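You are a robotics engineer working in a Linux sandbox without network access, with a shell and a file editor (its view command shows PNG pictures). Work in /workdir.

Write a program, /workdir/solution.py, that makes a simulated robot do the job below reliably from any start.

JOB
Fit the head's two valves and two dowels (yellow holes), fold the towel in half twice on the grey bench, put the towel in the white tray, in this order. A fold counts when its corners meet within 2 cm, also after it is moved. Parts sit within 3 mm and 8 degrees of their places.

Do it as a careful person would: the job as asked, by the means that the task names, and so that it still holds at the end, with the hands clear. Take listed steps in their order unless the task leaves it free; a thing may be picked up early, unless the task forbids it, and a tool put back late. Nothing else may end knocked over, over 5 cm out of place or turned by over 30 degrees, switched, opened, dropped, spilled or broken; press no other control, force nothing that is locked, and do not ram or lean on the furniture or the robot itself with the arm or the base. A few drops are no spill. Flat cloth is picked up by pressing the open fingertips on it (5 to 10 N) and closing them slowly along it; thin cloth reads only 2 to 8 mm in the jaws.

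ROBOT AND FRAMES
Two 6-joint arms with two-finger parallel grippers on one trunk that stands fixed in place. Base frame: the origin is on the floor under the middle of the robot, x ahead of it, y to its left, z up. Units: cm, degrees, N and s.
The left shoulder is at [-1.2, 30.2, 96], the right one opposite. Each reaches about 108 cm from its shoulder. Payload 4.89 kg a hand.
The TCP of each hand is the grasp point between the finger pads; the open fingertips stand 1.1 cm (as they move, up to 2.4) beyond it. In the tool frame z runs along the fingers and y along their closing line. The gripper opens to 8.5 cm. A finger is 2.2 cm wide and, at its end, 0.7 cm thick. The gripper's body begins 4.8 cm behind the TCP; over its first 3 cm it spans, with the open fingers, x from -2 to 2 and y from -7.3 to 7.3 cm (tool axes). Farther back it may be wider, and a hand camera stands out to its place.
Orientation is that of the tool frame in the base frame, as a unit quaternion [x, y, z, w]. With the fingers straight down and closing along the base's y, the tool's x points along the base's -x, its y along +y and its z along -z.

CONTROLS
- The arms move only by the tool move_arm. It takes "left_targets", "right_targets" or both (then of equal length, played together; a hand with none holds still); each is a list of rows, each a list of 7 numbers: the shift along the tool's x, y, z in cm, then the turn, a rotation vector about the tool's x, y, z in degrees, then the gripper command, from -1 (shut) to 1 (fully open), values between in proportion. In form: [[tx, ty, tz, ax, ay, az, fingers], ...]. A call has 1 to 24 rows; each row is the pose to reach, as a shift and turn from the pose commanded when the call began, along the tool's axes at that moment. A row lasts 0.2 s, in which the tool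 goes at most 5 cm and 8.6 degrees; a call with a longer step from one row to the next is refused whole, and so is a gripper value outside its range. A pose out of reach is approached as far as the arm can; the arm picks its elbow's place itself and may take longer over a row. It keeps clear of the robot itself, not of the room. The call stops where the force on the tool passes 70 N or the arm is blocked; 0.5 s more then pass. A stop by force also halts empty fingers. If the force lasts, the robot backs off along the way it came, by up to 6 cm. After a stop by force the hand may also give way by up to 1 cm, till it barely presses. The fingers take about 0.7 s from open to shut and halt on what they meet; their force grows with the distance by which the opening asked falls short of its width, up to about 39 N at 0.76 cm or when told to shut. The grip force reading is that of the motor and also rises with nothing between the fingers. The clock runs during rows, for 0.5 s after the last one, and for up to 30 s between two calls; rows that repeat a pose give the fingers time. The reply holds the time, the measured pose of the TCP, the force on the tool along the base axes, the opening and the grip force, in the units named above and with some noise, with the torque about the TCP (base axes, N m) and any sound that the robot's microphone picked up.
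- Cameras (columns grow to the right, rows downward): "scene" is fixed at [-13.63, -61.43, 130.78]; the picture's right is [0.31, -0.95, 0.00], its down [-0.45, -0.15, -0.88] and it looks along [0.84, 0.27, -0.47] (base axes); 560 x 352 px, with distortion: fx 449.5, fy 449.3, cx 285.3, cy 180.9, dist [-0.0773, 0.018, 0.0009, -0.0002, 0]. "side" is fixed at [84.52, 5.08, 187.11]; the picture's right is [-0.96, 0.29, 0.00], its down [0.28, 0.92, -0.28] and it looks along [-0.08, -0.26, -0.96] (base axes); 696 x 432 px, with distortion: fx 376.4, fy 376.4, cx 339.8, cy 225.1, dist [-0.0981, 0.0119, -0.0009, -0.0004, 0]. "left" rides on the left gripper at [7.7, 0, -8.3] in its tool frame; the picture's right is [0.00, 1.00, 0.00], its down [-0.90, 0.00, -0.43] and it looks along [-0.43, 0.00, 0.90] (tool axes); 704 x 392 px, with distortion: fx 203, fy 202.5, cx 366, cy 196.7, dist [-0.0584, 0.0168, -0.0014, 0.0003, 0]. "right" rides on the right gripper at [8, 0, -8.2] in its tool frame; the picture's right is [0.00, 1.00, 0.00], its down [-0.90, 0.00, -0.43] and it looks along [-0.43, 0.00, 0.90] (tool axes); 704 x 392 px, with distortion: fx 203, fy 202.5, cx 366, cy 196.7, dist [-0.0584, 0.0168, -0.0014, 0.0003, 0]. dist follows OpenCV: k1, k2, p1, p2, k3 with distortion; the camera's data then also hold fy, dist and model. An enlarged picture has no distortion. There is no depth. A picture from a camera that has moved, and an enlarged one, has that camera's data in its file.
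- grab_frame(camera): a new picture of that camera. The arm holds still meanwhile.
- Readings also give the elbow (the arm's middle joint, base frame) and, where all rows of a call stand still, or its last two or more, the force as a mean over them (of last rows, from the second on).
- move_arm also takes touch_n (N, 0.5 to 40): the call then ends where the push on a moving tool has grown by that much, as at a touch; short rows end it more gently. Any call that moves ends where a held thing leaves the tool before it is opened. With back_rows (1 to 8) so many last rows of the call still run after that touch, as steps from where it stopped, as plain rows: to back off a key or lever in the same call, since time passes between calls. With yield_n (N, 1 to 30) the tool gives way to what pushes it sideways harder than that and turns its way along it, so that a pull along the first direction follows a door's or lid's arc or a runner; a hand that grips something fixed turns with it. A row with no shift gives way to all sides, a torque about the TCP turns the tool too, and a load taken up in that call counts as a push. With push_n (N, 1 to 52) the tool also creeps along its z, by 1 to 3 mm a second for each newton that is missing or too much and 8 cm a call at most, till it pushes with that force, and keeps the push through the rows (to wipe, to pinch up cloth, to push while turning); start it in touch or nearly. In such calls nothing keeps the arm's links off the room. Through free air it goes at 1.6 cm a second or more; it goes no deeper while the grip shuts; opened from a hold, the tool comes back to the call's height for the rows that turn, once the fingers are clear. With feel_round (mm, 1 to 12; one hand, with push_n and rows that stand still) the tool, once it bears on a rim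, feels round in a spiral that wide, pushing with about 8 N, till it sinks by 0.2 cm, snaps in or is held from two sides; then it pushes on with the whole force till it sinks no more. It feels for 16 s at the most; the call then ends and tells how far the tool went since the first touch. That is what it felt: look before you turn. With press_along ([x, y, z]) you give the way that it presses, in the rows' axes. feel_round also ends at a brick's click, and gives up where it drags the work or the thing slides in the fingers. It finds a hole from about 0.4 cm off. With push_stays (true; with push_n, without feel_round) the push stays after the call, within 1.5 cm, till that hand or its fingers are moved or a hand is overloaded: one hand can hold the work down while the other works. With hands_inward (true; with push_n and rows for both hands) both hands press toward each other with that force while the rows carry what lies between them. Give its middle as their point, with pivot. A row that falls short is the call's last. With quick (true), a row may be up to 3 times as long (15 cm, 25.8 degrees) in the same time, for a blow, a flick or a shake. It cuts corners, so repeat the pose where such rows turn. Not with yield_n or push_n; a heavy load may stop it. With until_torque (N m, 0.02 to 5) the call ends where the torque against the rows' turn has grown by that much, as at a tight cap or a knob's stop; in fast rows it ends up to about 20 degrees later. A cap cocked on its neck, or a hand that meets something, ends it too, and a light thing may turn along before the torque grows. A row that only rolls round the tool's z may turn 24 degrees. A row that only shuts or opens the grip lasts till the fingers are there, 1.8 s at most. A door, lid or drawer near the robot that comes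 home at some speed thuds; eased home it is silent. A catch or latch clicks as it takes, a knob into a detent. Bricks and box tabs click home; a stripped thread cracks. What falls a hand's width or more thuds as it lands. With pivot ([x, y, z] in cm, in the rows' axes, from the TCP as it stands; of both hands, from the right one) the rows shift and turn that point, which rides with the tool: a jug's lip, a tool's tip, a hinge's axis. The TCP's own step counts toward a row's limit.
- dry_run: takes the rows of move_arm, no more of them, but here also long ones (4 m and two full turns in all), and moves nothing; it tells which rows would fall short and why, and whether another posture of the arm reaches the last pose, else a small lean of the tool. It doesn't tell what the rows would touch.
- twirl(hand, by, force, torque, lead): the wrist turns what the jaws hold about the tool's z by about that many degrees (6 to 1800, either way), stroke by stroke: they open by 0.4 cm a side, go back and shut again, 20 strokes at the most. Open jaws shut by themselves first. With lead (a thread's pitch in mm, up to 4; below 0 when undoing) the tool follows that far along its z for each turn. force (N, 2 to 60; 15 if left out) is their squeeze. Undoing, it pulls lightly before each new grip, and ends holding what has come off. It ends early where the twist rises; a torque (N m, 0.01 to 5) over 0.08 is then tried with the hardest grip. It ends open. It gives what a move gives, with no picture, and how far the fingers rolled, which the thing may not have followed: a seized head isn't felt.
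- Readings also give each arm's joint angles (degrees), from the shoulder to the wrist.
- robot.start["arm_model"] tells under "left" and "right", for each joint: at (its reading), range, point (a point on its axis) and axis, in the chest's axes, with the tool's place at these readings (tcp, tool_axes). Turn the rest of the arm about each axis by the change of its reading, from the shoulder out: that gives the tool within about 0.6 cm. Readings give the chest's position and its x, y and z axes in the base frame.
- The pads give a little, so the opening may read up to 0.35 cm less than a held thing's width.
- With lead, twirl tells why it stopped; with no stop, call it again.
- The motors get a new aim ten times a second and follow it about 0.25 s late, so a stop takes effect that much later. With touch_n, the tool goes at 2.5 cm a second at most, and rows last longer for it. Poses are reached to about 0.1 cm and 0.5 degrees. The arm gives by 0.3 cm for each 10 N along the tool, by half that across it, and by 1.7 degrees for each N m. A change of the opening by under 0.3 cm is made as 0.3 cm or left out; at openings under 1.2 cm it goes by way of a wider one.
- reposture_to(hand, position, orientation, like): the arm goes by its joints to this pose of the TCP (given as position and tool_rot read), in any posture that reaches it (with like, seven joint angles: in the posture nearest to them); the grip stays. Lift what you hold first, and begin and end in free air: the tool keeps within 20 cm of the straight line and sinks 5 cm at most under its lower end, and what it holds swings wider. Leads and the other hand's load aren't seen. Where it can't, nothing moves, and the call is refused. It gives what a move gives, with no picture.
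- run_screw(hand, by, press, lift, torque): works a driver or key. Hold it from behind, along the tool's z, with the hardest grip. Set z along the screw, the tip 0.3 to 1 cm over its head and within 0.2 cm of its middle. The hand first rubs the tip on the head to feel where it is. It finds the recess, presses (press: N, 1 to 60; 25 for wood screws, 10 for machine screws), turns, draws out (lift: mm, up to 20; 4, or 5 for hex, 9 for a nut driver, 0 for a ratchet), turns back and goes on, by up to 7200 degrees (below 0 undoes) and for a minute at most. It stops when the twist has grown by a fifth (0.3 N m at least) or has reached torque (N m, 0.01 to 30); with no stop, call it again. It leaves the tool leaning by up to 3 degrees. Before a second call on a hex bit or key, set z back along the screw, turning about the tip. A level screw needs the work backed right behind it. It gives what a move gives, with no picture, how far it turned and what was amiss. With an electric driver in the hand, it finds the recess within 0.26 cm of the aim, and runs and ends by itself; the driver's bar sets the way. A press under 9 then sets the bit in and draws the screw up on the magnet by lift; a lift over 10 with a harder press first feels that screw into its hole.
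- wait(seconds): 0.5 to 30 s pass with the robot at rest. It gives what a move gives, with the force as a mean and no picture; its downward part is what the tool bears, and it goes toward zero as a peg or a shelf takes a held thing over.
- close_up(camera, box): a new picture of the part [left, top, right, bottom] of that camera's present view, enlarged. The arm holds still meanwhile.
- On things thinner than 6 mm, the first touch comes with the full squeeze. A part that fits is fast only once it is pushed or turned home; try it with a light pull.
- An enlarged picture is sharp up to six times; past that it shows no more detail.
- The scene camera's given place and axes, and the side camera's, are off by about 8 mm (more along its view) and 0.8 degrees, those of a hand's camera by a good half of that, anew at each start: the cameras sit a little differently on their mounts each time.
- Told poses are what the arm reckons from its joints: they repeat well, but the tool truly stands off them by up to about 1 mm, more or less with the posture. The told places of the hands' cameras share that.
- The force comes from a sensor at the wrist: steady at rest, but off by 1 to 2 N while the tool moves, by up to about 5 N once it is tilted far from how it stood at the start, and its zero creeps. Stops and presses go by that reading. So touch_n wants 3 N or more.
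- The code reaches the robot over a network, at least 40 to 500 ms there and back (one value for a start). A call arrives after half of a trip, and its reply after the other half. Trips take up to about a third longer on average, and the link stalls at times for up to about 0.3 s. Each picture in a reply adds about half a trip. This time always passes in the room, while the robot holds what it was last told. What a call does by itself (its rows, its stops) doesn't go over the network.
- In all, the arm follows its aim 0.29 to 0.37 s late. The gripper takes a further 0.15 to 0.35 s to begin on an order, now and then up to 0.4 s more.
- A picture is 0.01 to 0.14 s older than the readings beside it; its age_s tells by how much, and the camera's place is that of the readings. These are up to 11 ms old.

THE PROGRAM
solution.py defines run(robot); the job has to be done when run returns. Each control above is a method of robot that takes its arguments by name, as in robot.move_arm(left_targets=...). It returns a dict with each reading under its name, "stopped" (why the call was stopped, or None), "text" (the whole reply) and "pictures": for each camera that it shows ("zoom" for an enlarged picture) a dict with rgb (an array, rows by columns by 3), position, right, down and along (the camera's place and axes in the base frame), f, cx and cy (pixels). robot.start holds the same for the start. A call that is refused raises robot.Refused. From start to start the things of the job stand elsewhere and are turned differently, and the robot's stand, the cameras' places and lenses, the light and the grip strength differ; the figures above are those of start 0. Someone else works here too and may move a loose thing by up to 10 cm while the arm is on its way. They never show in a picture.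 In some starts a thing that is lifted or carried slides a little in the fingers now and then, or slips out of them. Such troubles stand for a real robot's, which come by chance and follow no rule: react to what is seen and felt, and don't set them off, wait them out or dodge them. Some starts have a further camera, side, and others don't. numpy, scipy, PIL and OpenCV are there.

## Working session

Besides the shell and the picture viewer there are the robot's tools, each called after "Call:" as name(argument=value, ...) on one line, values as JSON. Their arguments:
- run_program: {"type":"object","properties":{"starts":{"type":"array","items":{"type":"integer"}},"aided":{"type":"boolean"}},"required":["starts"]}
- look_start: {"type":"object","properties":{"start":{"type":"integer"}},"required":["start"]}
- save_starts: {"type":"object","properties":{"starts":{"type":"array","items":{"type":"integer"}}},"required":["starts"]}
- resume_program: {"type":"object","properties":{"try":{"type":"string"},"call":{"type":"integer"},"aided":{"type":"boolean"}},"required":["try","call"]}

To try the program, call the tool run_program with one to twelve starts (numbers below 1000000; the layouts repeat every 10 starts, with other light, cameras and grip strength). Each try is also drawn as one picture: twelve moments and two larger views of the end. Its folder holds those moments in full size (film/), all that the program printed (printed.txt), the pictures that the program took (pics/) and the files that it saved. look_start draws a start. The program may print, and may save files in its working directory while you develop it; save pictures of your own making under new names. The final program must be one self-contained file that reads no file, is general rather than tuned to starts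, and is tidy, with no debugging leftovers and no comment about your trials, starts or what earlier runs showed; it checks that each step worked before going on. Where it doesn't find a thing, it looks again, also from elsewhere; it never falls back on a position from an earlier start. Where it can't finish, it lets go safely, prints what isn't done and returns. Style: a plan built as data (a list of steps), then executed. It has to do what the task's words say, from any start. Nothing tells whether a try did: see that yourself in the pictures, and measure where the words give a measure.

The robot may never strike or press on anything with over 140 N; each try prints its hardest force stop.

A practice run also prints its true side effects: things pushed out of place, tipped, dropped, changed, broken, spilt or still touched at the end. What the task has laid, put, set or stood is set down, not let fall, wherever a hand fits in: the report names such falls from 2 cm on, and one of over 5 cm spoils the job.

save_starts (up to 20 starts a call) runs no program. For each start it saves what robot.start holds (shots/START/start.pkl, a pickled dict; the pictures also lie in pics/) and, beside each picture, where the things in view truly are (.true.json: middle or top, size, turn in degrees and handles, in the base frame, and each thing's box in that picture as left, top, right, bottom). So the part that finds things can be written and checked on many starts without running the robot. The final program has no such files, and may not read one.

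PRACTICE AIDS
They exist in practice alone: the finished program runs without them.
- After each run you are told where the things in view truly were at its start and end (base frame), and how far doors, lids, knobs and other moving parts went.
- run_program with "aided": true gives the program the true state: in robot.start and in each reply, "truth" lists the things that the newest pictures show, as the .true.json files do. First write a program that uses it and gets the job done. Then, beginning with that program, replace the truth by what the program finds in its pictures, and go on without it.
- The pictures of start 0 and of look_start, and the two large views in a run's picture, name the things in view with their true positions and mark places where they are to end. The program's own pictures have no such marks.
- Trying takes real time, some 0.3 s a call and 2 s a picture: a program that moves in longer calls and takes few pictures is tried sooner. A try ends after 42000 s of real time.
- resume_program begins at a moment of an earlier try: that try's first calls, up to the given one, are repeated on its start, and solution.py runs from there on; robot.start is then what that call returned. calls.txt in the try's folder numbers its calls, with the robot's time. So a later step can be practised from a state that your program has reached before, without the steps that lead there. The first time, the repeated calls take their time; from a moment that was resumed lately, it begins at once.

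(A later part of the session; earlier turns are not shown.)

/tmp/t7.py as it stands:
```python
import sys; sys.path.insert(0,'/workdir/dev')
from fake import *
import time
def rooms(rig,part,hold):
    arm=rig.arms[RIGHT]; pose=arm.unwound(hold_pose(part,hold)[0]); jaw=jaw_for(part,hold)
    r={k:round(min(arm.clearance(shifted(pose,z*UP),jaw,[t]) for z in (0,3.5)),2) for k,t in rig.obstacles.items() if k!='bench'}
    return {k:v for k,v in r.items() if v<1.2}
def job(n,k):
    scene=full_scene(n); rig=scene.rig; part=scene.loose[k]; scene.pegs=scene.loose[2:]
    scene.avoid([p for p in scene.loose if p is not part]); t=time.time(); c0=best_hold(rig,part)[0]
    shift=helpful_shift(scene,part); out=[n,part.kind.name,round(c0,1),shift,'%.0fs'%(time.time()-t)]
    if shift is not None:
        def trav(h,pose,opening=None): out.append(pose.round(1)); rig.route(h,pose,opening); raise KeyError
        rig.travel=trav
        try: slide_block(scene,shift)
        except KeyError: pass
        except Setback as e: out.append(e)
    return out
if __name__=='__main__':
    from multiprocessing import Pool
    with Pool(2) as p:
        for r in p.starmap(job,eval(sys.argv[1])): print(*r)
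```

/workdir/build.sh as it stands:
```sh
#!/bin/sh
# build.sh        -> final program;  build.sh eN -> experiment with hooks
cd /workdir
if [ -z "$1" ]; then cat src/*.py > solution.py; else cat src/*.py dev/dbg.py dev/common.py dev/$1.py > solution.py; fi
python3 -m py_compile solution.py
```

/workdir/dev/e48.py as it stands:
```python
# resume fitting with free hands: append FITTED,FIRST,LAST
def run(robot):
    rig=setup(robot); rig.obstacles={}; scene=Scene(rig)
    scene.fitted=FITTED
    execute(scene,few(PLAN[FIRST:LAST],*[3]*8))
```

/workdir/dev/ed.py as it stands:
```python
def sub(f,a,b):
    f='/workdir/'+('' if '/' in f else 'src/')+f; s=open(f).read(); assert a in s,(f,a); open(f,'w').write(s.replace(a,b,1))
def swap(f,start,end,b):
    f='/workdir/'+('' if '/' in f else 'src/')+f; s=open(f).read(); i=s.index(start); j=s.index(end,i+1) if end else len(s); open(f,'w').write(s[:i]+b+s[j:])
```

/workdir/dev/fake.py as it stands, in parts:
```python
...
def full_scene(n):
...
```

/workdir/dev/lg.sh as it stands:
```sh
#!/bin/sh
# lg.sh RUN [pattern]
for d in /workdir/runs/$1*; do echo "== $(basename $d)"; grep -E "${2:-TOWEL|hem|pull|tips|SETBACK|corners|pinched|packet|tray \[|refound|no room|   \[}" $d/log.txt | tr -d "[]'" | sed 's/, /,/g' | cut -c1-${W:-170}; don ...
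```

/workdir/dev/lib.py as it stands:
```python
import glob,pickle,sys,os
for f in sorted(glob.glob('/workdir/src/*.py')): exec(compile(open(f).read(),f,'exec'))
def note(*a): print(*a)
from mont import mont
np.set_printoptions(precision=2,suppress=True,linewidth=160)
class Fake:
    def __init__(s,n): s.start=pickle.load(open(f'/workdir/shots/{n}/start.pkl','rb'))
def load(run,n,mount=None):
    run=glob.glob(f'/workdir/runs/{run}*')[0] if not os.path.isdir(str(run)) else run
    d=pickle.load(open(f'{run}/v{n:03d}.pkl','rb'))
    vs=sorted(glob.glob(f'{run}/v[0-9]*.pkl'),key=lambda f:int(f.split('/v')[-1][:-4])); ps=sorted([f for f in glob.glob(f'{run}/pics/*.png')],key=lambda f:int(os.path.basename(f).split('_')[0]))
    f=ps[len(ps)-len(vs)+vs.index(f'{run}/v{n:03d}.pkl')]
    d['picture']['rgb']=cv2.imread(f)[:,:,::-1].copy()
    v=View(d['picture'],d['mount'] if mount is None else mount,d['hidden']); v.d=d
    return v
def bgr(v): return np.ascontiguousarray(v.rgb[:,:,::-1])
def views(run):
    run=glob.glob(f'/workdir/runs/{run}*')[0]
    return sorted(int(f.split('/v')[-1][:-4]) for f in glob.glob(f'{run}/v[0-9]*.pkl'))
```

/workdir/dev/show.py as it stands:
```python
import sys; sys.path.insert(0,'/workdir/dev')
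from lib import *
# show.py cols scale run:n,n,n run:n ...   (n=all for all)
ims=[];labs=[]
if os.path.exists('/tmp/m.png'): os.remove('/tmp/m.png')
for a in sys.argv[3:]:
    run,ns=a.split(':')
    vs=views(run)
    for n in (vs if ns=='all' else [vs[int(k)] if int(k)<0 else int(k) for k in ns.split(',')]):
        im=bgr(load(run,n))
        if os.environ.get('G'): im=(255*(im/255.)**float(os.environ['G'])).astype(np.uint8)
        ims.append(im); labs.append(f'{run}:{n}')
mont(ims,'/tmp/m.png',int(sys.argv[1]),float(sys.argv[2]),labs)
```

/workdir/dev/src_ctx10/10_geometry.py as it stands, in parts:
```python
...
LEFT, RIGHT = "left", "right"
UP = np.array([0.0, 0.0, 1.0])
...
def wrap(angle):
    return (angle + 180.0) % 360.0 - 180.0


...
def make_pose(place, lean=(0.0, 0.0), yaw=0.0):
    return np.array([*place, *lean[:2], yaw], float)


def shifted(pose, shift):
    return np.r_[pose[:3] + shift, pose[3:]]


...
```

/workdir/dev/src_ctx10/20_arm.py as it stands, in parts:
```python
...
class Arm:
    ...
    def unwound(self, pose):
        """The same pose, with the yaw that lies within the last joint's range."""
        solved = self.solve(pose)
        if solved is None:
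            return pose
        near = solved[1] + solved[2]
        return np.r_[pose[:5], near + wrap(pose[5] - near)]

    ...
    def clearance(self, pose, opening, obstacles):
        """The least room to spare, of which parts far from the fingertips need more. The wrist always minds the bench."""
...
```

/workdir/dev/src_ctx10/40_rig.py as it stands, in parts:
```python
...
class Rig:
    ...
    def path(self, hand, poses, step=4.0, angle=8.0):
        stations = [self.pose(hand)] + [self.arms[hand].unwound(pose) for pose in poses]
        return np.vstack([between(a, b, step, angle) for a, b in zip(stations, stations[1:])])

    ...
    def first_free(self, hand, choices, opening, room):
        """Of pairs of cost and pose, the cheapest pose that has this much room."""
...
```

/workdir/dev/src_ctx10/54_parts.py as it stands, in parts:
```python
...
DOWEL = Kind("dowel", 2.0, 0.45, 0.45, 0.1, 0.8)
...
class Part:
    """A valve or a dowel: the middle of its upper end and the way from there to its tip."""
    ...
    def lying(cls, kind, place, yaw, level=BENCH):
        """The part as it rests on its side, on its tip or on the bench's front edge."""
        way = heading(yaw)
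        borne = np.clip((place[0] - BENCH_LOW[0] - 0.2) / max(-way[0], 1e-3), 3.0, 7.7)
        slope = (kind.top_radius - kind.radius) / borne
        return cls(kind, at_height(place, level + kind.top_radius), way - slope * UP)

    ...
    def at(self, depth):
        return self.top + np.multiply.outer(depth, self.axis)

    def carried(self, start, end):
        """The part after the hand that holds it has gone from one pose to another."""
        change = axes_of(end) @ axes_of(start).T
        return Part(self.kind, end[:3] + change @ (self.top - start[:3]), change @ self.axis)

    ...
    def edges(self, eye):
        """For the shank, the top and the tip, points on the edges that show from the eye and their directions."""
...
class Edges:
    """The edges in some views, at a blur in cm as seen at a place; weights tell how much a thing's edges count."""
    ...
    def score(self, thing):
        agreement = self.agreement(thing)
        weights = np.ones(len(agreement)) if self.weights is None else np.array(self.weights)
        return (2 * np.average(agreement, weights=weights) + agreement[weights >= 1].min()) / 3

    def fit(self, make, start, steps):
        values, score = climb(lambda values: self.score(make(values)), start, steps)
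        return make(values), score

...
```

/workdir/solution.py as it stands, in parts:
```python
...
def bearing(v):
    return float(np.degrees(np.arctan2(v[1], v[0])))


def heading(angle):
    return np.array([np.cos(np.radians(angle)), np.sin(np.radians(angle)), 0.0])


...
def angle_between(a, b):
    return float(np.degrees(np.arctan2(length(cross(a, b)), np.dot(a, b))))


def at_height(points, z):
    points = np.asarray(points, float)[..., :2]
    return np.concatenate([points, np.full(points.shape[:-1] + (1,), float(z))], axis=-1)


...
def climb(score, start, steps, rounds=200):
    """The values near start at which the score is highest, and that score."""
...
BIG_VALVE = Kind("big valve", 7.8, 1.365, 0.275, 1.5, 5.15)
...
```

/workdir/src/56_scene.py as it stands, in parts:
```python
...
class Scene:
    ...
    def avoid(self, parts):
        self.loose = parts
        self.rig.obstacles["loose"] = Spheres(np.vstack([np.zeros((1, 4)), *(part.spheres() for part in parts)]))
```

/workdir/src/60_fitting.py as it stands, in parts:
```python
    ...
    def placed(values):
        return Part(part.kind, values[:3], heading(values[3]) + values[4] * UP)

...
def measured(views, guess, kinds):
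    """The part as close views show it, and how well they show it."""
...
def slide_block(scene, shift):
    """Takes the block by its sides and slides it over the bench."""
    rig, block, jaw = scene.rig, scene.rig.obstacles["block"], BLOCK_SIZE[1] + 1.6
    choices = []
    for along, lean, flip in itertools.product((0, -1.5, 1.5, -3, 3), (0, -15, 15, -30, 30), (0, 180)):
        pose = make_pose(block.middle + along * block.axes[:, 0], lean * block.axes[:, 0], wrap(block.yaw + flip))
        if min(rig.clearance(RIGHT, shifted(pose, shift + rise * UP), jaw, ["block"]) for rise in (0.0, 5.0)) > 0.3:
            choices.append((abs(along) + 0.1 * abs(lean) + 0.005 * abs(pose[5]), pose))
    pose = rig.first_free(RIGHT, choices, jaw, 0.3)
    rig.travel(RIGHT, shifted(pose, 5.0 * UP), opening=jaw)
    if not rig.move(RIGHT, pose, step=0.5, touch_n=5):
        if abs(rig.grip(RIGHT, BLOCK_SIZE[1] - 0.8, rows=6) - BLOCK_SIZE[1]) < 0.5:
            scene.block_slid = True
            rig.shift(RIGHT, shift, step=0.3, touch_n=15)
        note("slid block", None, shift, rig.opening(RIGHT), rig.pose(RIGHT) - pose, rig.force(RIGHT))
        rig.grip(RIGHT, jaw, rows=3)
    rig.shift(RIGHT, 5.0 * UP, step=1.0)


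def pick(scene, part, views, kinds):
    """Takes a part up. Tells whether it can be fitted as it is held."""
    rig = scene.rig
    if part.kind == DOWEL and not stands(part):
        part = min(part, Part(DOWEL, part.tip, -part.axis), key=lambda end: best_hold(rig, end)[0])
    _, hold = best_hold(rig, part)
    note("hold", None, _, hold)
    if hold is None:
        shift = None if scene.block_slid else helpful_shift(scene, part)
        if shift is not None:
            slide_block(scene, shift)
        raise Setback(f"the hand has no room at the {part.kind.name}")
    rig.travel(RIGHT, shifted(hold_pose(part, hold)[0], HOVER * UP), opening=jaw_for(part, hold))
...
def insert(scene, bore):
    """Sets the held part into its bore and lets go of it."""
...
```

```bash
cd /workdir && cat > /tmp/t8.py <<'E'
import sys; sys.path.insert(0,'/workdir/dev')
from fake import *
for n,shift in ((1,(3,0,0)),(2,(0,3,0)),(9,(-2,2,0))):
    scene=full_scene(n); rig=scene.rig; scene.avoid(scene.loose); block=rig.obstacles['block']; arm=rig.arms[RIGHT]
    for along,lean,flip in ((0,0,0),(0,0,180),(0,15,0),(-1.5,30,0),(1.5,0,0),(0,-15,0)):
        pose = arm.unwound(make_pose(block.middle + along * block.axes[:, 0], lean * block.axes[:, 0], wrap(block.yaw + flip)))
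        r={k:round(arm.clearance(pose,6.6,[t]),2) for k,t in rig.obstacles.items()}
        print(n,along,lean,flip,{k:v for k,v in r.items() if v<1})
E
python3 /tmp/t8.py
```

```text
1 0 0 0 {'side wall': -2.85, 'door': 0.97, 'block': 0.65}
1 0 0 180 {'bench': -100.0, 'side wall': -100.0, 'door': -100.0, 'back wall': -100.0, 'shelf': -100.0, 'head': -100.0, 'pipe': -100.0, 'tray': -100.0, 'block': -100.0, 'loose': -100.0}
1 0 15 0 {'side wall': 0.8, 'door': -0.14, 'block': 0.64}
1 -1.5 30 0 {'head': 0.1, 'block': 0.64, 'loose': 0.98}
1 1.5 0 0 {'side wall': -3.68, 'block': 0.65}
1 0 -15 0 {'side wall': -6.87, 'block': 0.64}
2 0 0 0 {'side wall': -1.33, 'block': 0.65}
2 0 0 180 {'side wall': -1.33, 'block': 0.65}
2 0 15 0 {'side wall': -0.76, 'block': 0.64}
2 -1.5 30 0 {'side wall': -0.1, 'door': -1.85, 'head': 0.26, 'block': 0.64}
2 1.5 0 0 {'side wall': -1.46, 'block': 0.65}
2 0 -15 0 {'side wall': -2.0, 'block': 0.64}
9 0 0 0 {'side wall': -0.2, 'block': 0.65}
9 0 0 180 {'side wall': -0.2, 'block': 0.65}
9 0 15 0 {'side wall': -0.15, 'door': 0.62, 'block': 0.64}
9 -1.5 30 0 {'side wall': 0.05, 'door': -2.65, 'block': 0.64}
9 1.5 0 0 {'side wall': -0.2, 'head': 0.22, 'block': 0.65}
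9 0 -15 0 {'side wall': -0.24, 'head': -0.33, 'block': 0.64}
```

```bash
cd /workdir && cat > dev/p1.py <<'E'
from ed import *
F='60_fitting.py'
swap(F,'    for along, lean, flip in','    pose = rig.first_free(RIGHT, choices, jaw, 0.3)','''    for along, *lean, flip in itertools.product(range(-4, 5), range(-30, 31, 5), (-8, -4, 0, 4, 8), (0, 180)):
        pose = make_pose(block.middle + along * block.axes[:, 0], block.axes[:, :2] @ lean, wrap(block.yaw + flip))
        if min(rig.clearance(RIGHT, shifted(pose, shift + rise * UP), jaw, ["block"]) for rise in (0.0, 5.0)) > 0.3:
            choices.append((np.abs([along, *lean, pose[5]]) @ [0.5, 0.05, 0.6, 0.005], pose))
''')
E
python3 dev/p1.py;python3 /tmp/t7.py "[(1,1),(2,0),(9,0),(9,1),(3,0),(8,0)]"
```

```text
1 small valve 14.3 [3. 0. 0.] 12s [ 66.5 -66.1  79.8  10.2 -11.7 -34. ]
2 big valve 15.2 [0. 3. 0.] 11s [ 76.8 -63.   79.8  15.1  -3.7   1. ]
9 big valve 14.2 [-2.12  2.12  0.  ] 17s [ 69.3 -62.3  79.8  10.5  -2.6   8. ]
9 small valve 6.9 [-1.15  2.77  0.  ] 2s the right hand has no room
3 big valve 11.5 [ 2.12 -2.12  0.  ] 2s [ 65.3 -55.1  79.8  25.    0.    0. ]
8 big valve 1.7 [-1.15  2.77  0.  ] 2s [ 78.3 -62.4  79.8  -0.3  -4.   -5. ]
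```

```bash
cd /workdir && ./build.sh e48 && cat >> solution.py <<'E'
FITTED,FIRST,LAST={"big guide":BIG_VALVE},2,8
_bh=best_hold
def best_hold(rig,part):
    r=_bh(rig,part); return r if r[0]<13.3 else (np.inf,None)
E
```

```text
(no output)
```

Call:
resume_program(try="091_start91", call=97, aided=true)

```text
start 91: the program ran to its end; ended at 679 s after 265 calls; force stops 0; side effects: none; picture: runs/092_start91/film.png
truly, at the start (base frame, cm): scraped cylinder head middle [69.0, -43.2, 78.0], turned 30.0 degrees; big lapped valve middle [77.9, -66.5, 73.8], turned 117.0 degrees; small lapped valve middle [64.7, -70.2, 73.7], turned 1.0 degrees; dowel sleeve middle [63.5, -61.9, 77.6], turned -124.0 degrees; dowel sleeve middle [61.6, -64.7, 77.6], turned -124.0 degrees; towel middle [80.6, -11.6, 74.8], its own corners [[75.5, -13.7, 73.1], [86.4, -21.8, 76.5], [88.4, -14.0, 73.1], [75.3, 2.6, 73.1]], 31% lying open; grey bench top [83.4, -28.8, 73.0], turned -90.0 degrees; white tray top [96.6, -51.7, 73.4], turned -88.0 degrees; valve block middle [66.5, -66.1, 75.2], turned -124.0 degrees
truly, at the end (base frame, cm): scraped cylinder head middle [69.5, -41.9, 78.0], turned 28.0 degrees; big lapped valve middle [70.0, -41.6, 77.8], turned -48.0 degrees; small lapped valve middle [71.3, -44.4, 77.7], turned -103.0 degrees; dowel sleeve middle [66.4, -40.9, 83.2], turned -59.0 degrees; dowel sleeve middle [74.5, -45.0, 83.2], turned -111.0 degrees; towel middle [80.6, -11.6, 74.8], its own corners [[75.5, -13.7, 73.1], [86.4, -21.8, 76.5], [88.4, -14.0, 73.1], [75.3, 2.6, 73.1]], 31% lying open; grey bench top [83.4, -28.8, 73.0], turned -90.0 degrees; white tray top [96.6, -51.7, 73.4], turned -88.0 degrees; valve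 block middle [68.6, -63.9, 75.2], turned -125.0 degrees; white tray middle [96.6, -51.7, 74.4], turned -88.0 degrees
set the second valve into its guide: the hand has no room at the small valve
set the second valve into its guide: the small valve is not in the fingers
```

```bash
cd /workdir && dev/lg.sh 092 "STEP|SETB|hold|slid|close|last|propped|   \["
```

```text
== 092_start91
0 183s STEP set the second valve into its guide
31 231s close small valve < small -0.01,-0.06,0.02 tilt 83 83 > 0.58
36 236s hold inf None
41 265s slid block 2.12,2.12,0.0 5.08 2.08,2.15,0.03,-0.02,-0.02,-0.41 -1.4,0.9,1.0
43 270s SETBACK Setback(the hand has no room at the small valve) 
44 271s STEP set the second valve into its guide
62 302s close small valve < small -0.05,-0.04,0.02 tilt 83 83 > 0.57
67 308s hold 11.65 124,0,1.62,1,False
70 320s last small valve < small -0.05,-0.04,0.02 tilt 83 83 > 0.61
85 359s close small valve < small 0.06,-0.03,0.02 tilt 83 83 > 0.76
90 365s hold 0.34 55,0,2.75,1,True
93 381s last small valve < small 0.09,-0.02,0.02 tilt 83 83 > 0.7
   96 stopped in row 8 (right hand): the held thing left the tool; the commanded pose is now the measured one {}
96 388s SETBACK Setback(the small valve is not in the fingers) 
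97 389s STEP set the second valve into its guide
114 422s close small valve < small 0.03,-0.0,0.02 tilt 83 83 > 0.74
119 428s hold 0.34 55,0,2.75,1,True
122 443s last small valve < small 0.04,0.01,0.02 tilt 83 83 > 0.72
138 473s STEP press the second valve home
150 493s STEP set the first dowel into its hole
167 515s close dowel < dowel 0.0,-0.06,0.0 tilt 0 0 > 0.69
172 521s hold 0.79 8,150,0.25,1,True
175 528s last dowel < dowel -0.0,-0.05,0.0 tilt 0 0 > 0.59
   188 None {the right tool went since the first touch: 0.0,-0.01,-0.33}
191 571s STEP press the first dowel home
207 593s STEP set the second dowel into its hole
224 618s close dowel < dowel 0.04,-0.06,0.0 tilt 0 0 > 0.7
229 624s hold 0.45 0,150,0.35,1,True
232 630s last dowel < dowel 0.03,-0.05,0.0 tilt 0 0 > 0.63
247 656s STEP press the second dowel home
```

```bash
cd /workdir && ./build.sh e48 && echo 'FITTED,FIRST,LAST={"big guide":BIG_VALVE,"small guide":SMALL_VALVE,"first hole":DOWEL},6,8' >> solution.py
```

```text
(no output)
```

Call:
resume_program(try="091_start93", call=218, aided=true)

```text
start 93: the program ran to its end; ended at 675 s after 187 calls; force stops 0; side effects: none; picture: runs/093_start93/film.png
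truly, at the start (base frame, cm): scraped cylinder head middle [72.7, -37.9, 78.0], turned -70.0 degrees; big lapped valve middle [72.6, -72.2, 73.8], turned -55.0 degrees; small lapped valve middle [71.4, -58.5, 73.7], turned 133.0 degrees; dowel sleeve middle [61.5, -53.4, 77.6], turned -90.0 degrees; dowel sleeve middle [61.5, -56.8, 77.6], turned -90.0 degrees; towel middle [77.8, -14.3, 74.7], its own corners [[75.9, -19.8, 73.1], [87.4, -20.1, 76.1], [87.9, -2.1, 73.5], [63.0, -10.3, 73.1]], 34% lying open; grey bench top [83.4, -28.8, 73.0], turned -90.0 degrees; white tray top [95.7, -53.8, 73.4], turned -90.0 degrees; valve block middle [66.3, -55.1, 75.2], turned -90.0 degrees
truly, at the end (base frame, cm): scraped cylinder head middle [70.6, -39.0, 78.0], turned -72.0 degrees; big lapped valve middle [70.8, -39.6, 77.7], turned 126.0 degrees; small lapped valve middle [67.8, -40.3, 77.7], turned -1.0 degrees; dowel sleeve middle [72.0, -36.2, 83.2], turned -156.0 degrees; dowel sleeve middle [66.6, -43.4, 83.2], turned -61.0 degrees; towel middle [77.8, -14.3, 74.7], its own corners [[75.9, -19.8, 73.1], [87.4, -20.1, 76.1], [87.9, -2.1, 73.5], [63.0, -10.3, 73.1]], 34% lying open; grey bench top [83.4, -28.8, 73.0], turned -90.0 degrees; white tray top [95.7, -53.8, 73.4], turned -90.0 degrees; valve block middle [66.3, -55.1, 75.2], turned -90.0 degrees; white tray middle [95.7, -53.8, 74.4], turned -90.0 degrees
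set the second dowel into its hole: the hand has no room at the dowel
set the second dowel into its hole: the hand has no room at the dowel
```

Call:
resume_program(try="091_start87", call=308, aided=true)

```text
start 87: the program ran to its end; ended at 772 s after 116 calls; force stops 0; side effects: none; picture: runs/094_start87/film.png
truly, at the start (base frame, cm): scraped cylinder head middle [69.0, -36.9, 78.0], turned 57.0 degrees; big lapped valve middle [82.4, -61.4, 73.8], turned 4.0 degrees; small lapped valve middle [69.1, -55.0, 73.7], turned -34.0 degrees; dowel sleeve middle [64.0, -64.8, 77.6], turned -79.0 degrees; dowel sleeve middle [64.6, -68.1, 77.6], turned -79.0 degrees; towel middle [85.4, -5.6, 74.7], its own corners [[84.4, -10.0, 73.1], [90.6, -15.5, 75.3], [91.8, -2.9, 73.4], [73.1, 5.1, 73.1]], 33% lying open; grey bench top [83.4, -28.8, 73.0], turned -90.0 degrees; white tray top [97.1, -55.2, 73.4], turned -90.0 degrees; valve block middle [69.0, -65.6, 75.2], turned -79.0 degrees
truly, at the end (base frame, cm): scraped cylinder head middle [69.0, -33.7, 78.0], turned 57.0 degrees; big lapped valve middle [69.3, -33.3, 77.8], turned -96.0 degrees; small lapped valve middle [71.8, -35.1, 77.7], turned -82.0 degrees; dowel sleeve middle [73.9, -46.6, 73.4], turned -149.0 degrees; dowel sleeve middle [74.9, -34.0, 83.2], turned -56.0 degrees; towel middle [85.4, -5.6, 74.7], its own corners [[84.4, -10.0, 73.1], [90.6, -15.5, 75.3], [91.8, -2.9, 73.4], [73.1, 5.1, 73.1]], 33% lying open; grey bench top [83.4, -28.8, 73.0], turned -90.0 degrees; white tray top [97.1, -55.2, 73.4], turned -90.0 degrees; valve block middle [69.0, -65.6, 75.2], turned -79.0 degrees; white tray middle [97.1, -55.2, 74.4], turned -90.0 degrees
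set the second dowel into its hole: the dowel has moved
set the second dowel into its hole: the hand has no room at the dowel
set the second dowel into its hole: the right hand did not arrive (stopped in row 9 (right hand): the held thing left the tool; the commanded pose is now the measured one)
```

```bash
cd /workdir && ./build.sh e48 && echo 'FITTED,FIRST,LAST={"small guide":SMALL_VALVE},2,4' >> solution.py
```

```text
(no output)
```

Call:
resume_program(try="091_start86", call=121, aided=true)

```text
start 86: the program ran to its end; ended at 487 s after 138 calls; force stops 0; side effects: none; picture: runs/095_start86/film.png
truly, at the start (base frame, cm): scraped cylinder head middle [70.4, -42.0, 78.0], turned -14.0 degrees; big lapped valve middle [76.3, -59.1, 73.8], turned -70.0 degrees; small lapped valve middle [62.7, -59.8, 73.7], turned 86.0 degrees; dowel sleeve middle [68.7, -65.1, 77.6], turned -93.0 degrees; dowel sleeve middle [68.5, -68.5, 77.6], turned -93.0 degrees; towel middle [76.1, -12.8, 74.9], its own corners [[75.7, -16.2, 73.1], [83.9, -20.7, 75.8], [84.2, -5.9, 73.1], [63.2, -5.2, 73.1]], 29% lying open; grey bench top [83.4, -28.8, 73.0], turned -90.0 degrees; white tray top [94.6, -52.8, 73.4], turned -91.0 degrees; valve block middle [73.4, -67.1, 75.2], turned -93.0 degrees
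truly, at the end (base frame, cm): scraped cylinder head middle [70.4, -42.0, 78.0], turned -14.0 degrees; big lapped valve middle [70.9, -42.2, 77.8], turned -110.0 degrees; small lapped valve middle [70.0, -45.0, 77.8], turned -37.0 degrees; dowel sleeve middle [68.7, -65.1, 77.6], turned -93.0 degrees; dowel sleeve middle [68.5, -68.5, 77.6], turned -93.0 degrees; towel middle [76.1, -12.8, 74.9], its own corners [[75.7, -16.2, 73.1], [83.9, -20.7, 75.8], [84.2, -5.9, 73.1], [63.2, -5.2, 73.1]], 29% lying open; grey bench top [83.4, -28.8, 73.0], turned -90.0 degrees; white tray top [94.6, -52.8, 73.4], turned -91.0 degrees; valve block middle [73.4, -67.1, 75.2], turned -93.0 degrees; white tray middle [94.6, -52.8, 74.4], turned -91.0 degrees
set the second valve into its guide: no part is where one seemed to be
```

```bash
cd /workdir && dev/lg.sh "09[345]" "STEP|SETB|hold|slid|close|last|propped|laid|   \["
```

```text
== 093_start93
0 385s STEP set the second dowel into its hole
31 426s close dowel < dowel 0.34,-3.08,0.0 tilt 0 0 > 0.19
35 431s close dowel < dowel 9.68,0.43,0.0 tilt 0 0 > 0.18
40 444s close dowel < big l 10.39,-1.75,-3.7 tilt 0 0 > 0.13
44 448s close dowel < dowel 10.77,-3.6,0.0 tilt 0 0 > 0.16
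48 453s close dowel < dowel 0.03,0.1,0.0 tilt 0 0 > 0.72
49 453s hold inf None
49 453s SETBACK Setback(the hand has no room at the dowel) 
50 456s STEP set the second dowel into its hole
67 481s close dowel < dowel 0.39,-3.03,0.0 tilt 0 0 > 0.21
71 486s close dowel < dowel 9.69,0.44,0.0 tilt 0 0 > 0.2
76 497s close dowel < big l 10.32,-1.72,-3.7 tilt 0 0 > 0.13
80 502s close dowel < dowel 9.86,-3.66,0.0 tilt 0 0 > 0.08
84 507s close dowel < dowel 0.03,0.13,0.0 tilt 0 0 > 0.72
89 512s hold inf None
89 512s SETBACK Setback(the hand has no room at the dowel) 
90 514s STEP set the second dowel into its hole
116 553s close dowel < dowel 0.33,-2.88,0.0 tilt 0 0 > 0.19
121 565s close dowel < big l -2.46,11.64,-3.7 tilt 0 0 > 0.06
126 572s close dowel < big l 6.55,-7.39,-4.25 tilt 0 90 > 0.07
130 578s close dowel < dowel 9.86,0.48,0.0 tilt 0 0 > 0.23
134 583s close dowel < dowel 10.74,-3.55,0.0 tilt 0 0 > 0.2
138 600s close dowel < dowel 3.48,-3.05,0.28 tilt 1 90 > 0.16
142 605s close dowel < dowel -2.63,7.64,0.28 tilt 1 90 > 0.19
146 616s close dowel < dowel 2.25,-0.11,-0.55 tilt 0 90 > 0.26
150 621s close dowel < dowel 0.02,0.09,0.0 tilt 0 0 > 0.75
151 621s hold 0.51 0,120,0.35,1,True
154 626s last dowel < dowel 0.03,0.08,0.0 tilt 0 0 > 0.63
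169 652s STEP press the second dowel home
== 094_start87
0 572s STEP set the second dowel into its hole
31 622s close dowel < dowel -13.4,-8.06,4.2 tilt 90 0 > 0.07
35 626s close dowel < dowel -13.13,-11.4,4.2 tilt 90 0 > 0.15
39 639s close dowel < dowel -0.06,-0.01,0.05 tilt 90 90 > 0.64
40 639s hold 10.34 90,0,1.0,1,False
42 642s last dowel < dowel -2.75,-7.84,0.05 tilt 90 90 > 0.1
42 642s SETBACK Setback(the dowel has moved) 
43 644s STEP set the second dowel into its hole
60 670s close dowel < dowel -16.67,-16.63,4.2 tilt 90 0 > 0.08
64 675s close dowel < dowel -16.19,-19.86,4.2 tilt 90 0 > 0.14
68 688s close dowel < dowel -0.01,0.02,0.05 tilt 90 90 > 0.5
69 688s hold inf None
69 688s SETBACK Setback(the hand has no room at the dowel) 
70 690s STEP set the second dowel into its hole
97 740s close dowel < dowel -16.4,-16.42,4.2 tilt 90 0 > 0.09
101 745s close dowel < dowel -16.04,-19.9,4.2 tilt 90 0 > 0.17
105 757s close dowel < dowel 0.05,0.0,0.05 tilt 90 90 > 0.53
106 757s hold 10.77 70,0,0.5,1,False
108 760s last dowel < dowel 0.01,-0.07,0.05 tilt 90 90 > 0.35
   113 stopped in row 9 (right hand): the held thing left the tool; the commanded pose is now the measured one {}
113 771s SETBACK Setback(the right hand did not arrive (stopped in row 9 (right hand): the held thing left the tool; the commanded pose is now the measured one)) 
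== 095_start86
0 220s STEP set the second valve into its guide
32 276s propped big valve < dowel 30.5,-1.56,-1.38 tilt 0 101 > 0.14 0.17
32 276s close big valve < big l 4.16,-30.37,-1.08 tilt 65 82 > 0.14
36 282s propped big valve < big l -0.07,0.6,0.21 tilt 65 106 > 0.22 0.23
36 282s close big valve < big l 0.05,0.73,-1.08 tilt 65 82 > 0.22
41 298s propped big valve < big l 6.2,-3.48,-0.7 tilt 65 76 > 0.22 0.27
41 298s close big valve < big l 6.33,-3.54,-0.68 tilt 65 82 > 0.22
46 307s propped big valve < big l 8.59,-26.55,0.24 tilt 65 92 > 0.26 0.4
46 307s close big valve < big l 8.84,-26.82,-0.68 tilt 65 82 > 0.26
50 319s propped big valve < small -4.19,3.18,6.82 tilt 0 105 > 0.17 0.21
50 319s close big valve < small -4.32,2.11,6.05 tilt 0 82 > 0.17
50 319s SETBACK Setback(no part is where one seemed to be) 
51 325s STEP set the second valve into its guide
69 358s propped big valve < dowel 30.09,-1.5,-1.34 tilt 0 100 > 0.11 0.16
69 358s close big valve < dowel 30.08,-1.55,-3.78 tilt 0 82 > 0.11
73 365s propped big valve < dowel 25.5,-1.29,-1.95 tilt 0 94 > 0.14 0.15
73 365s close big valve < dowel 25.83,-1.34,-3.78 tilt 0 82 > 0.14
78 375s propped big valve < big l -0.05,0.5,-0.24 tilt 65 108 > 0.2 0.23
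78 375s close big valve < big l 0.05,0.69,-1.08 tilt 65 82 > 0.2
82 382s propped big valve < big l 0.3,-0.28,-1.06 tilt 65 81 > 0.45 0.43
82 382s close big valve < big l 0.36,-0.28,-1.08 tilt 65 82 > 0.45
83 382s hold 11.0 82,0,4.46,1,False
85 385s propped big valve < big l 0.04,0.04,-0.0 tilt 65 64 > 0.33 0.72
85 385s last big valve < big l 0.04,0.04,-0.0 tilt 65 64 > 0.68
92 399s laid big valve < big l 0.0,-0.04,-0.08 tilt 82 82 > -0.01,0.04,0.05,0.2,1.66,0.07
98 409s close big valve < big l 0.04,-0.02,0.02 tilt 82 82 > 0.62
103 415s hold 0.52 55,0,2.9,1,True
106 424s last big valve < big l 0.01,0.03,0.02 tilt 82 82 > 0.54
   120 stopped in row 8 (right hand): it sank and bears again,or is held from two sides; the commanded pose is now t {the right tool went since the first touch: 0.13,0.13
124 465s STEP press the second valve home
```

```bash
cd /workdir && ls runs | tail -5 && sed -n '/^def propped/,/^def single_out/p' src/60_fitting.py && python3 dev/show.py 3 0.55 094_start87:37,39,42,103,105,108
```

```text
091_start93
092_start91
093_start93
094_start87
095_start86
def propped(views, part):
    """The valve as close views show it if one of its ends rests on something, and how well they show it."""
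    def placed(values):
        return Part(part.kind, values[:3], heading(values[3]) + values[4] * UP)

    edges, steps = Edges(views, part.middle, 0.12), np.array([0.3, 0.3, 0.3, 4.0, 0.06])
    fits = [climb(lambda values: edges.score(placed(values)), (*(part.top + lift * UP), bearing(part.axis), slope), steps)
            for lift in (0.0, 0.8, 1.6, 2.4) for slope in (-0.6, -0.3, 0.0, 0.25, 0.5)]
    return Edges(views, part.middle, 0.035).fit(placed, max(fits, key=lambda fit: fit[1])[0], steps / 4)


def measured(views, guess, kinds):
    """The part as close views show it, and how well they show it."""
    def merit(fit):
        return fit[1] + 0.2 * fit[0].kind.top_radius

    part = guess
    for blur, slides in ((0.1, (0.0, -0.5, 0.5)), (0.035, (0.0,))):
        edges = Edges(views, part.middle, blur)
        if stands(part):
            fits = [edges.fit_standing(Part(kind, part.top, part.axis), 2 * blur) for kind in kinds]
        else:
            level = part.top[2] - part.kind.top_radius
            fits = [edges.fit_lying(Part(kind, at_height(part.at(slide), level + kind.top_radius), part.axis), 2 * blur)
                    for kind in kinds for slide in slides]
        part, score = max(fits, key=merit)
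    if score < 0.5 and part.kind in VALVES and not stands(part):
        raised, better = max((propped(views, Part(kind, guess.top, guess.axis)) for kind in kinds), key=merit)
        note("propped", raised, score, better)
        if better - 0.18 > score:
            return raised, better - 0.18
    return part, score


def single_out(scene, guesses, kinds):
```

View /tmp/m.png

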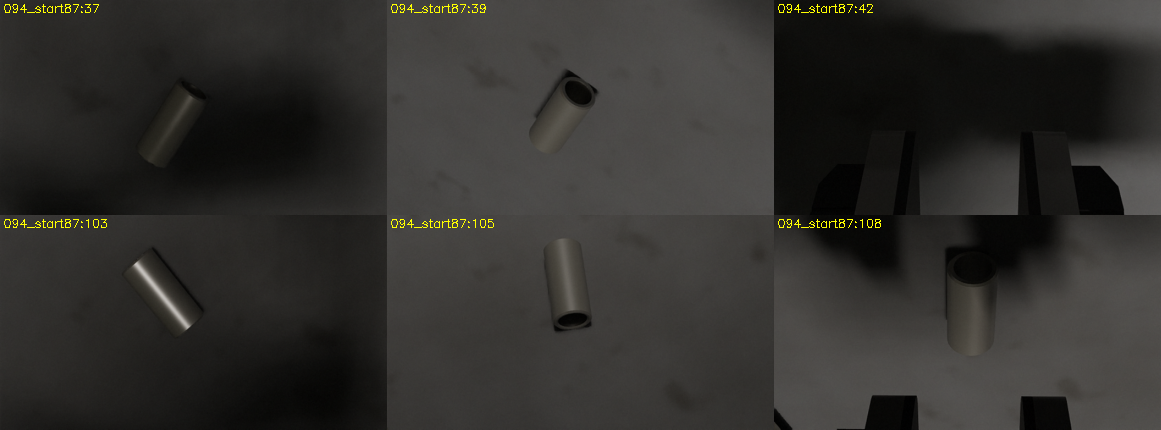

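```bash
cd /workdir && cat > dev/p1.py <<'E'
from ed import *
F='60_fitting.py'
swap(F,'    fits = [climb(lambda values: edges.score(placed','    return Edges(views, part.middle, 0.035).fit(placed','''    starts = [(*(end.at(slide) + lift * UP), bearing(end.axis), slope) for end in (part, part.turned_round())
              for slide in (-0.6, 0.6) for lift in (0.0, 0.8, 1.6, 2.4) for slope in (-0.6, -0.3, 0.0, 0.25, 0.5)]
    fits = [climb(lambda values: edges.score(placed(values)), start, steps) for start in starts]
''')
sub(F,'min(part, Part(DOWEL, part.tip, -part.axis), key','min(part, part.turned_round(), key')
sub('54_parts.py','''    def carried(self, start, end):''','''    def turned_round(self):
        """The lying part with its ends exchanged."""
        return Part(self.kind, at_height(self.tip, self.top[2]), self.axis * [-1, -1, 1])

    def carried(self, start, end):''')
E
python3 dev/p1.py; cat > /tmp/t9.py <<'E'
import sys; sys.path.insert(0,'/workdir/dev')
from lib import *
import lib,time
lib.note=lambda *a:None
run='095_start86'; V=views(run)
for n,off,flip in ((36,(0.05,0.73),180),(78,(0.05,0.7),180),(82,(0.36,-0.28),0)):
    k=V.index(n); vs=[load(run,V[k-1]),load(run,n)]; c=np.array([95.2,-36.3,74.9]); yaw=88+flip
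    g=Part.lying(BIG_VALVE,c+[*off,0]-3.87*heading(yaw),yaw); t=time.time(); p,s=measured(vs,g,[BIG_VALVE]); print(n,p.middle-c,angle_between(p.axis,-UP),s,time.time()-t)
E
python3 /tmp/t9.py; tail -3 runs/094_start87/calls.txt | cut -c1-100; sed -i 's/\[3\]\*8/[6]*8/' dev/e48.py; ./build.sh e48 && echo 'FITTED,FIRST,LAST={"big guide":BIG_VALVE,"small guide":SMALL_VALVE,"first hole":DOWEL},6,8' >> solution.py
```

```text
36 [0.02 0.04 0.04] 69.7576322870835 0.42150117338944443 3.2388784885406494
78 [ 0.17 -0.1  -0.32] 69.80742973963135 0.4028012331140783 3.3086864948272705
82 [ 0.07  0.04 -0.04] 64.24532648742898 0.4918020076275302 3.584696054458618
422 767.7 s close_up
423 771.1 s move_arm
424 772.4 s move_arm
```

Call:
resume_program(try="094_start87", call=424, aided=true)

```text
start 87: the program ran to its end; ended at 1487 s after 411 calls; force stops 0; side effects: none; picture: runs/096_start87/film.png
truly, at the start (base frame, cm): scraped cylinder head middle [69.0, -36.9, 78.0], turned 57.0 degrees; big lapped valve middle [82.4, -61.4, 73.8], turned 4.0 degrees; small lapped valve middle [69.1, -55.0, 73.7], turned -34.0 degrees; dowel sleeve middle [64.0, -64.8, 77.6], turned -79.0 degrees; dowel sleeve middle [64.6, -68.1, 77.6], turned -79.0 degrees; towel middle [85.4, -5.6, 74.7], its own corners [[84.4, -10.0, 73.1], [90.6, -15.5, 75.3], [91.8, -2.9, 73.4], [73.1, 5.1, 73.1]], 33% lying open; grey bench top [83.4, -28.8, 73.0], turned -90.0 degrees; white tray top [97.1, -55.2, 73.4], turned -90.0 degrees; valve block middle [69.0, -65.6, 75.2], turned -79.0 degrees
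truly, at the end (base frame, cm): scraped cylinder head middle [69.0, -33.7, 78.0], turned 57.0 degrees; small lapped valve middle [71.8, -35.1, 77.7], turned -82.0 degrees; dowel sleeve middle [66.4, -53.4, 73.4], turned -101.0 degrees; dowel sleeve middle [74.9, -34.0, 83.2], turned -56.0 degrees; towel middle [85.4, -5.6, 74.7], its own corners [[84.4, -10.0, 73.1], [90.6, -15.5, 75.3], [91.8, -2.9, 73.4], [73.1, 5.1, 73.1]], 33% lying open; grey bench top [83.4, -28.8, 73.0], turned -90.0 degrees; white tray top [97.1, -55.2, 73.4], turned -90.0 degrees; valve block middle [69.0, -65.6, 75.2], turned -79.0 degrees; white tray middle [97.1, -55.2, 74.4], turned -90.0 degrees
set the second dowel into its hole: the right hand did not arrive (stopped in row 5 (right hand): the held thing left the tool; the commanded pose is now the measured one)
set the second dowel into its hole: the part cannot be held as it has to be
set the second dowel into its hole: the part cannot be held as it has to be
set the second dowel into its hole: the part cannot be held as it has to be
set the second dowel into its hole: no part is where one seemed to be
set the second dowel into its hole: the part cannot be held as it has to be
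```

```bash
cd /workdir && dev/lg.sh "096" "STEP|SETB|hold|slid|close|last|propped|laid|   \["
```

```text
== 096_start87
0 774s STEP set the second dowel into its hole
31 820s close dowel < dowel -2.89,-6.82,-11.3 tilt 57 0 > 0.09
   32 stopped in row 5 (right hand): the held thing left the tool; the commanded pose is now the measured one {heard: thud}
32 823s SETBACK Setback(the right hand did not arrive (stopped in row 5 (right hand): the held thing left the tool; the commanded pose is now the measured one)) 
33 824s STEP set the second dowel into its hole
50 851s close dowel < dowel 1.09,-3.64,4.2 tilt 90 0 > 0.04
54 856s close dowel < dowel 1.55,-7.13,4.2 tilt 90 0 > 0.17
59 869s close dowel < dowel -0.18,-0.09,0.05 tilt 90 90 > 0.61
64 875s hold 10.61 100,0,1.25,1,False
67 887s last dowel < dowel -0.02,-0.08,0.05 tilt 90 90 > 0.66
74 904s laid dowel < dowel -0.1,0.0,-0.05 tilt 88 90 > 0.04,-0.01,0.04,0.26,0.21,-0.21
80 914s close dowel < dowel -0.08,0.05,0.05 tilt 90 90 > 0.64
85 920s hold 10.4 90,0,1.0,1,False
88 929s last dowel < dowel -0.07,0.02,0.05 tilt 90 90 > 0.69
95 942s laid dowel < dowel -0.4,0.0,-0.05 tilt 89 90 > 0.28,-0.03,0.01,-1.06,-0.12,0.27
101 951s close dowel < dowel -0.1,0.04,0.05 tilt 90 90 > 0.63
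106 956s hold 10.34 90,0,1.0,1,False
109 964s last dowel < dowel -0.08,0.04,0.05 tilt 90 90 > 0.7
116 977s laid dowel < dowel 0.1,-0.1,-0.05 tilt 90 90 > -0.16,0.07,0.01,0.35,0.22,0.0
118 981s SETBACK Setback(the part cannot be held as it has to be) 
119 982s STEP set the second dowel into its hole
136 1009s close dowel < dowel -2.14,-11.49,4.2 tilt 90 0 > 0.04
140 1015s close dowel < dowel -1.24,-14.87,4.2 tilt 90 0 > 0.24
145 1029s close dowel < dowel -0.09,-0.13,0.05 tilt 90 90 > 0.63
150 1035s hold 10.34 90,0,1.0,1,False
153 1043s last dowel < dowel -0.09,-0.13,0.05 tilt 90 90 > 0.62
160 1056s laid dowel < dowel -0.1,-0.1,-0.05 tilt 90 90 > 0.07,0.02,0.02,-0.0,0.0,-0.0
166 1064s close dowel < dowel -0.02,-0.14,0.05 tilt 90 90 > 0.65
167 1064s hold 10.35 90,0,1.0,1,False
169 1067s last dowel < dowel -0.01,-0.15,0.05 tilt 90 90 > 0.58
176 1080s laid dowel < dowel 0.0,-0.1,-0.05 tilt 90 90 > -0.03,0.01,0.05,-0.0,0.0,-0.0
183 1092s close dowel < dowel -0.09,-0.13,0.05 tilt 90 90 > 0.65
184 1092s hold 10.35 90,0,1.0,1,False
186 1095s last dowel < dowel -0.08,-0.13,0.05 tilt 90 90 > 0.67
193 1108s laid dowel < dowel -0.1,0.1,-0.05 tilt 90 90 > 0.07,-0.1,-0.03,0.0,-0.0,0.0
195 1112s SETBACK Setback(the part cannot be held as it has to be) 
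196 1113s STEP set the second dowel into its hole
213 1139s close dowel < dowel -2.81,-11.04,4.2 tilt 90 0 > 0.25
217 1144s close dowel < dowel -1.64,-14.7,4.2 tilt 90 0 > 0.18
222 1158s close dowel < dowel -0.06,0.05,0.05 tilt 90 90 > 0.62
227 1164s hold 10.35 90,0,1.0,1,False
230 1172s last dowel < dowel -0.06,0.05,0.05 tilt 90 90 > 0.7
237 1184s laid dowel < dowel -0.1,0.0,-0.05 tilt 90 90 > 0.07,-0.08,0.07,-0.0,0.0,-0.0
244 1196s close dowel < dowel -0.07,-0.07,0.05 tilt 90 90 > 0.65
245 1196s hold 10.35 90,0,1.0,1,False
247 1200s last dowel < dowel -0.06,-0.0,0.05 tilt 90 90 > 0.73
254 1212s laid dowel < dowel 0.0,0.0,0.05 tilt 90 90 > -0.01,0.01,-0.0,0.0,-0.0,0.0
261 1223s close dowel < dowel -0.01,-0.15,0.05 tilt 90 90 > 0.65
262 1223s hold 10.35 90,0,1.0,1,False
264 1226s last dowel < dowel -0.02,-0.13,0.05 tilt 90 90 > 0.69
271 1239s laid dowel < dowel -0.1,0.0,-0.05 tilt 90 90 > 0.04,-0.03,0.03,0.47,0.09,-0.0
273 1243s SETBACK Setback(the part cannot be held as it has to be) 
274 1244s STEP set the second dowel into its hole
291 1270s close dowel < dowel -2.26,-11.41,4.2 tilt 90 0 > 0.09
295 1275s close dowel < dowel -1.67,-14.72,4.2 tilt 90 0 > 0.18
300 1289s close dowel < dowel 0.08,0.77,0.05 tilt 90 90 > 0.21
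304 1294s close dowel < dowel 0.95,-16.9,0.05 tilt 90 90 > 0.07
308 1299s close dowel < dowel -0.29,-17.28,0.05 tilt 90 90 > 0.11
312 1304s close dowel < dowel 7.24,-8.95,4.2 tilt 90 0 > 0.14
316 1308s close dowel < dowel 7.66,-13.18,4.2 tilt 90 0 > 0.19
321 1326s close dowel < dowel 41.73,-15.31,0.45 tilt 90 90 > 0.13
326 1333s close dowel < small 15.0,-7.77,-3.85 tilt 0 90 > 0.2
330 1345s close dowel < dowel -7.91,6.69,0.83 tilt 1 0 > 0.29
330 1345s SETBACK Setback(no part is where one seemed to be) 
331 1353s STEP set the second dowel into its hole
348 1379s close dowel < dowel -2.35,-11.43,4.2 tilt 90 0 > 0.09
352 1384s close dowel < dowel -1.42,-14.64,4.2 tilt 90 0 > 0.2
357 1398s close dowel < dowel -0.06,0.01,0.05 tilt 90 90 > 0.62
362 1404s hold 10.35 90,0,1.0,1,False
365 1412s last dowel < dowel -0.07,0.02,0.05 tilt 90 90 > 0.73
372 1425s laid dowel < dowel -0.1,0.0,-0.05 tilt 90 90 > 0.05,-0.01,0.06,0.0,0.01,0.0
379 1437s close dowel < dowel -0.0,-0.12,0.05 tilt 90 90 > 0.64
380 1437s hold 10.35 90,0,1.0,1,False
382 1440s last dowel < dowel 0.02,0.02,0.05 tilt 90 90 > 0.71
389 1453s laid dowel < dowel 0.0,-0.1,-0.05 tilt 90 90 > 0.01,0.02,0.02,0.0,0.01,0.0
396 1466s close dowel < dowel -0.03,-0.07,0.05 tilt 90 90 > 0.64
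397 1466s hold 10.35 90,0,1.0,1,False
399 1469s last dowel < dowel -0.02,-0.01,0.05 tilt 90 90 > 0.75
406 1482s laid dowel < dowel -0.1,0.0,0.05 tilt 90 90 > 0.03,0.0,-0.01,0.0,-0.0,-0.0
408 1486s SETBACK Setback(the part cannot be held as it has to be) 
```

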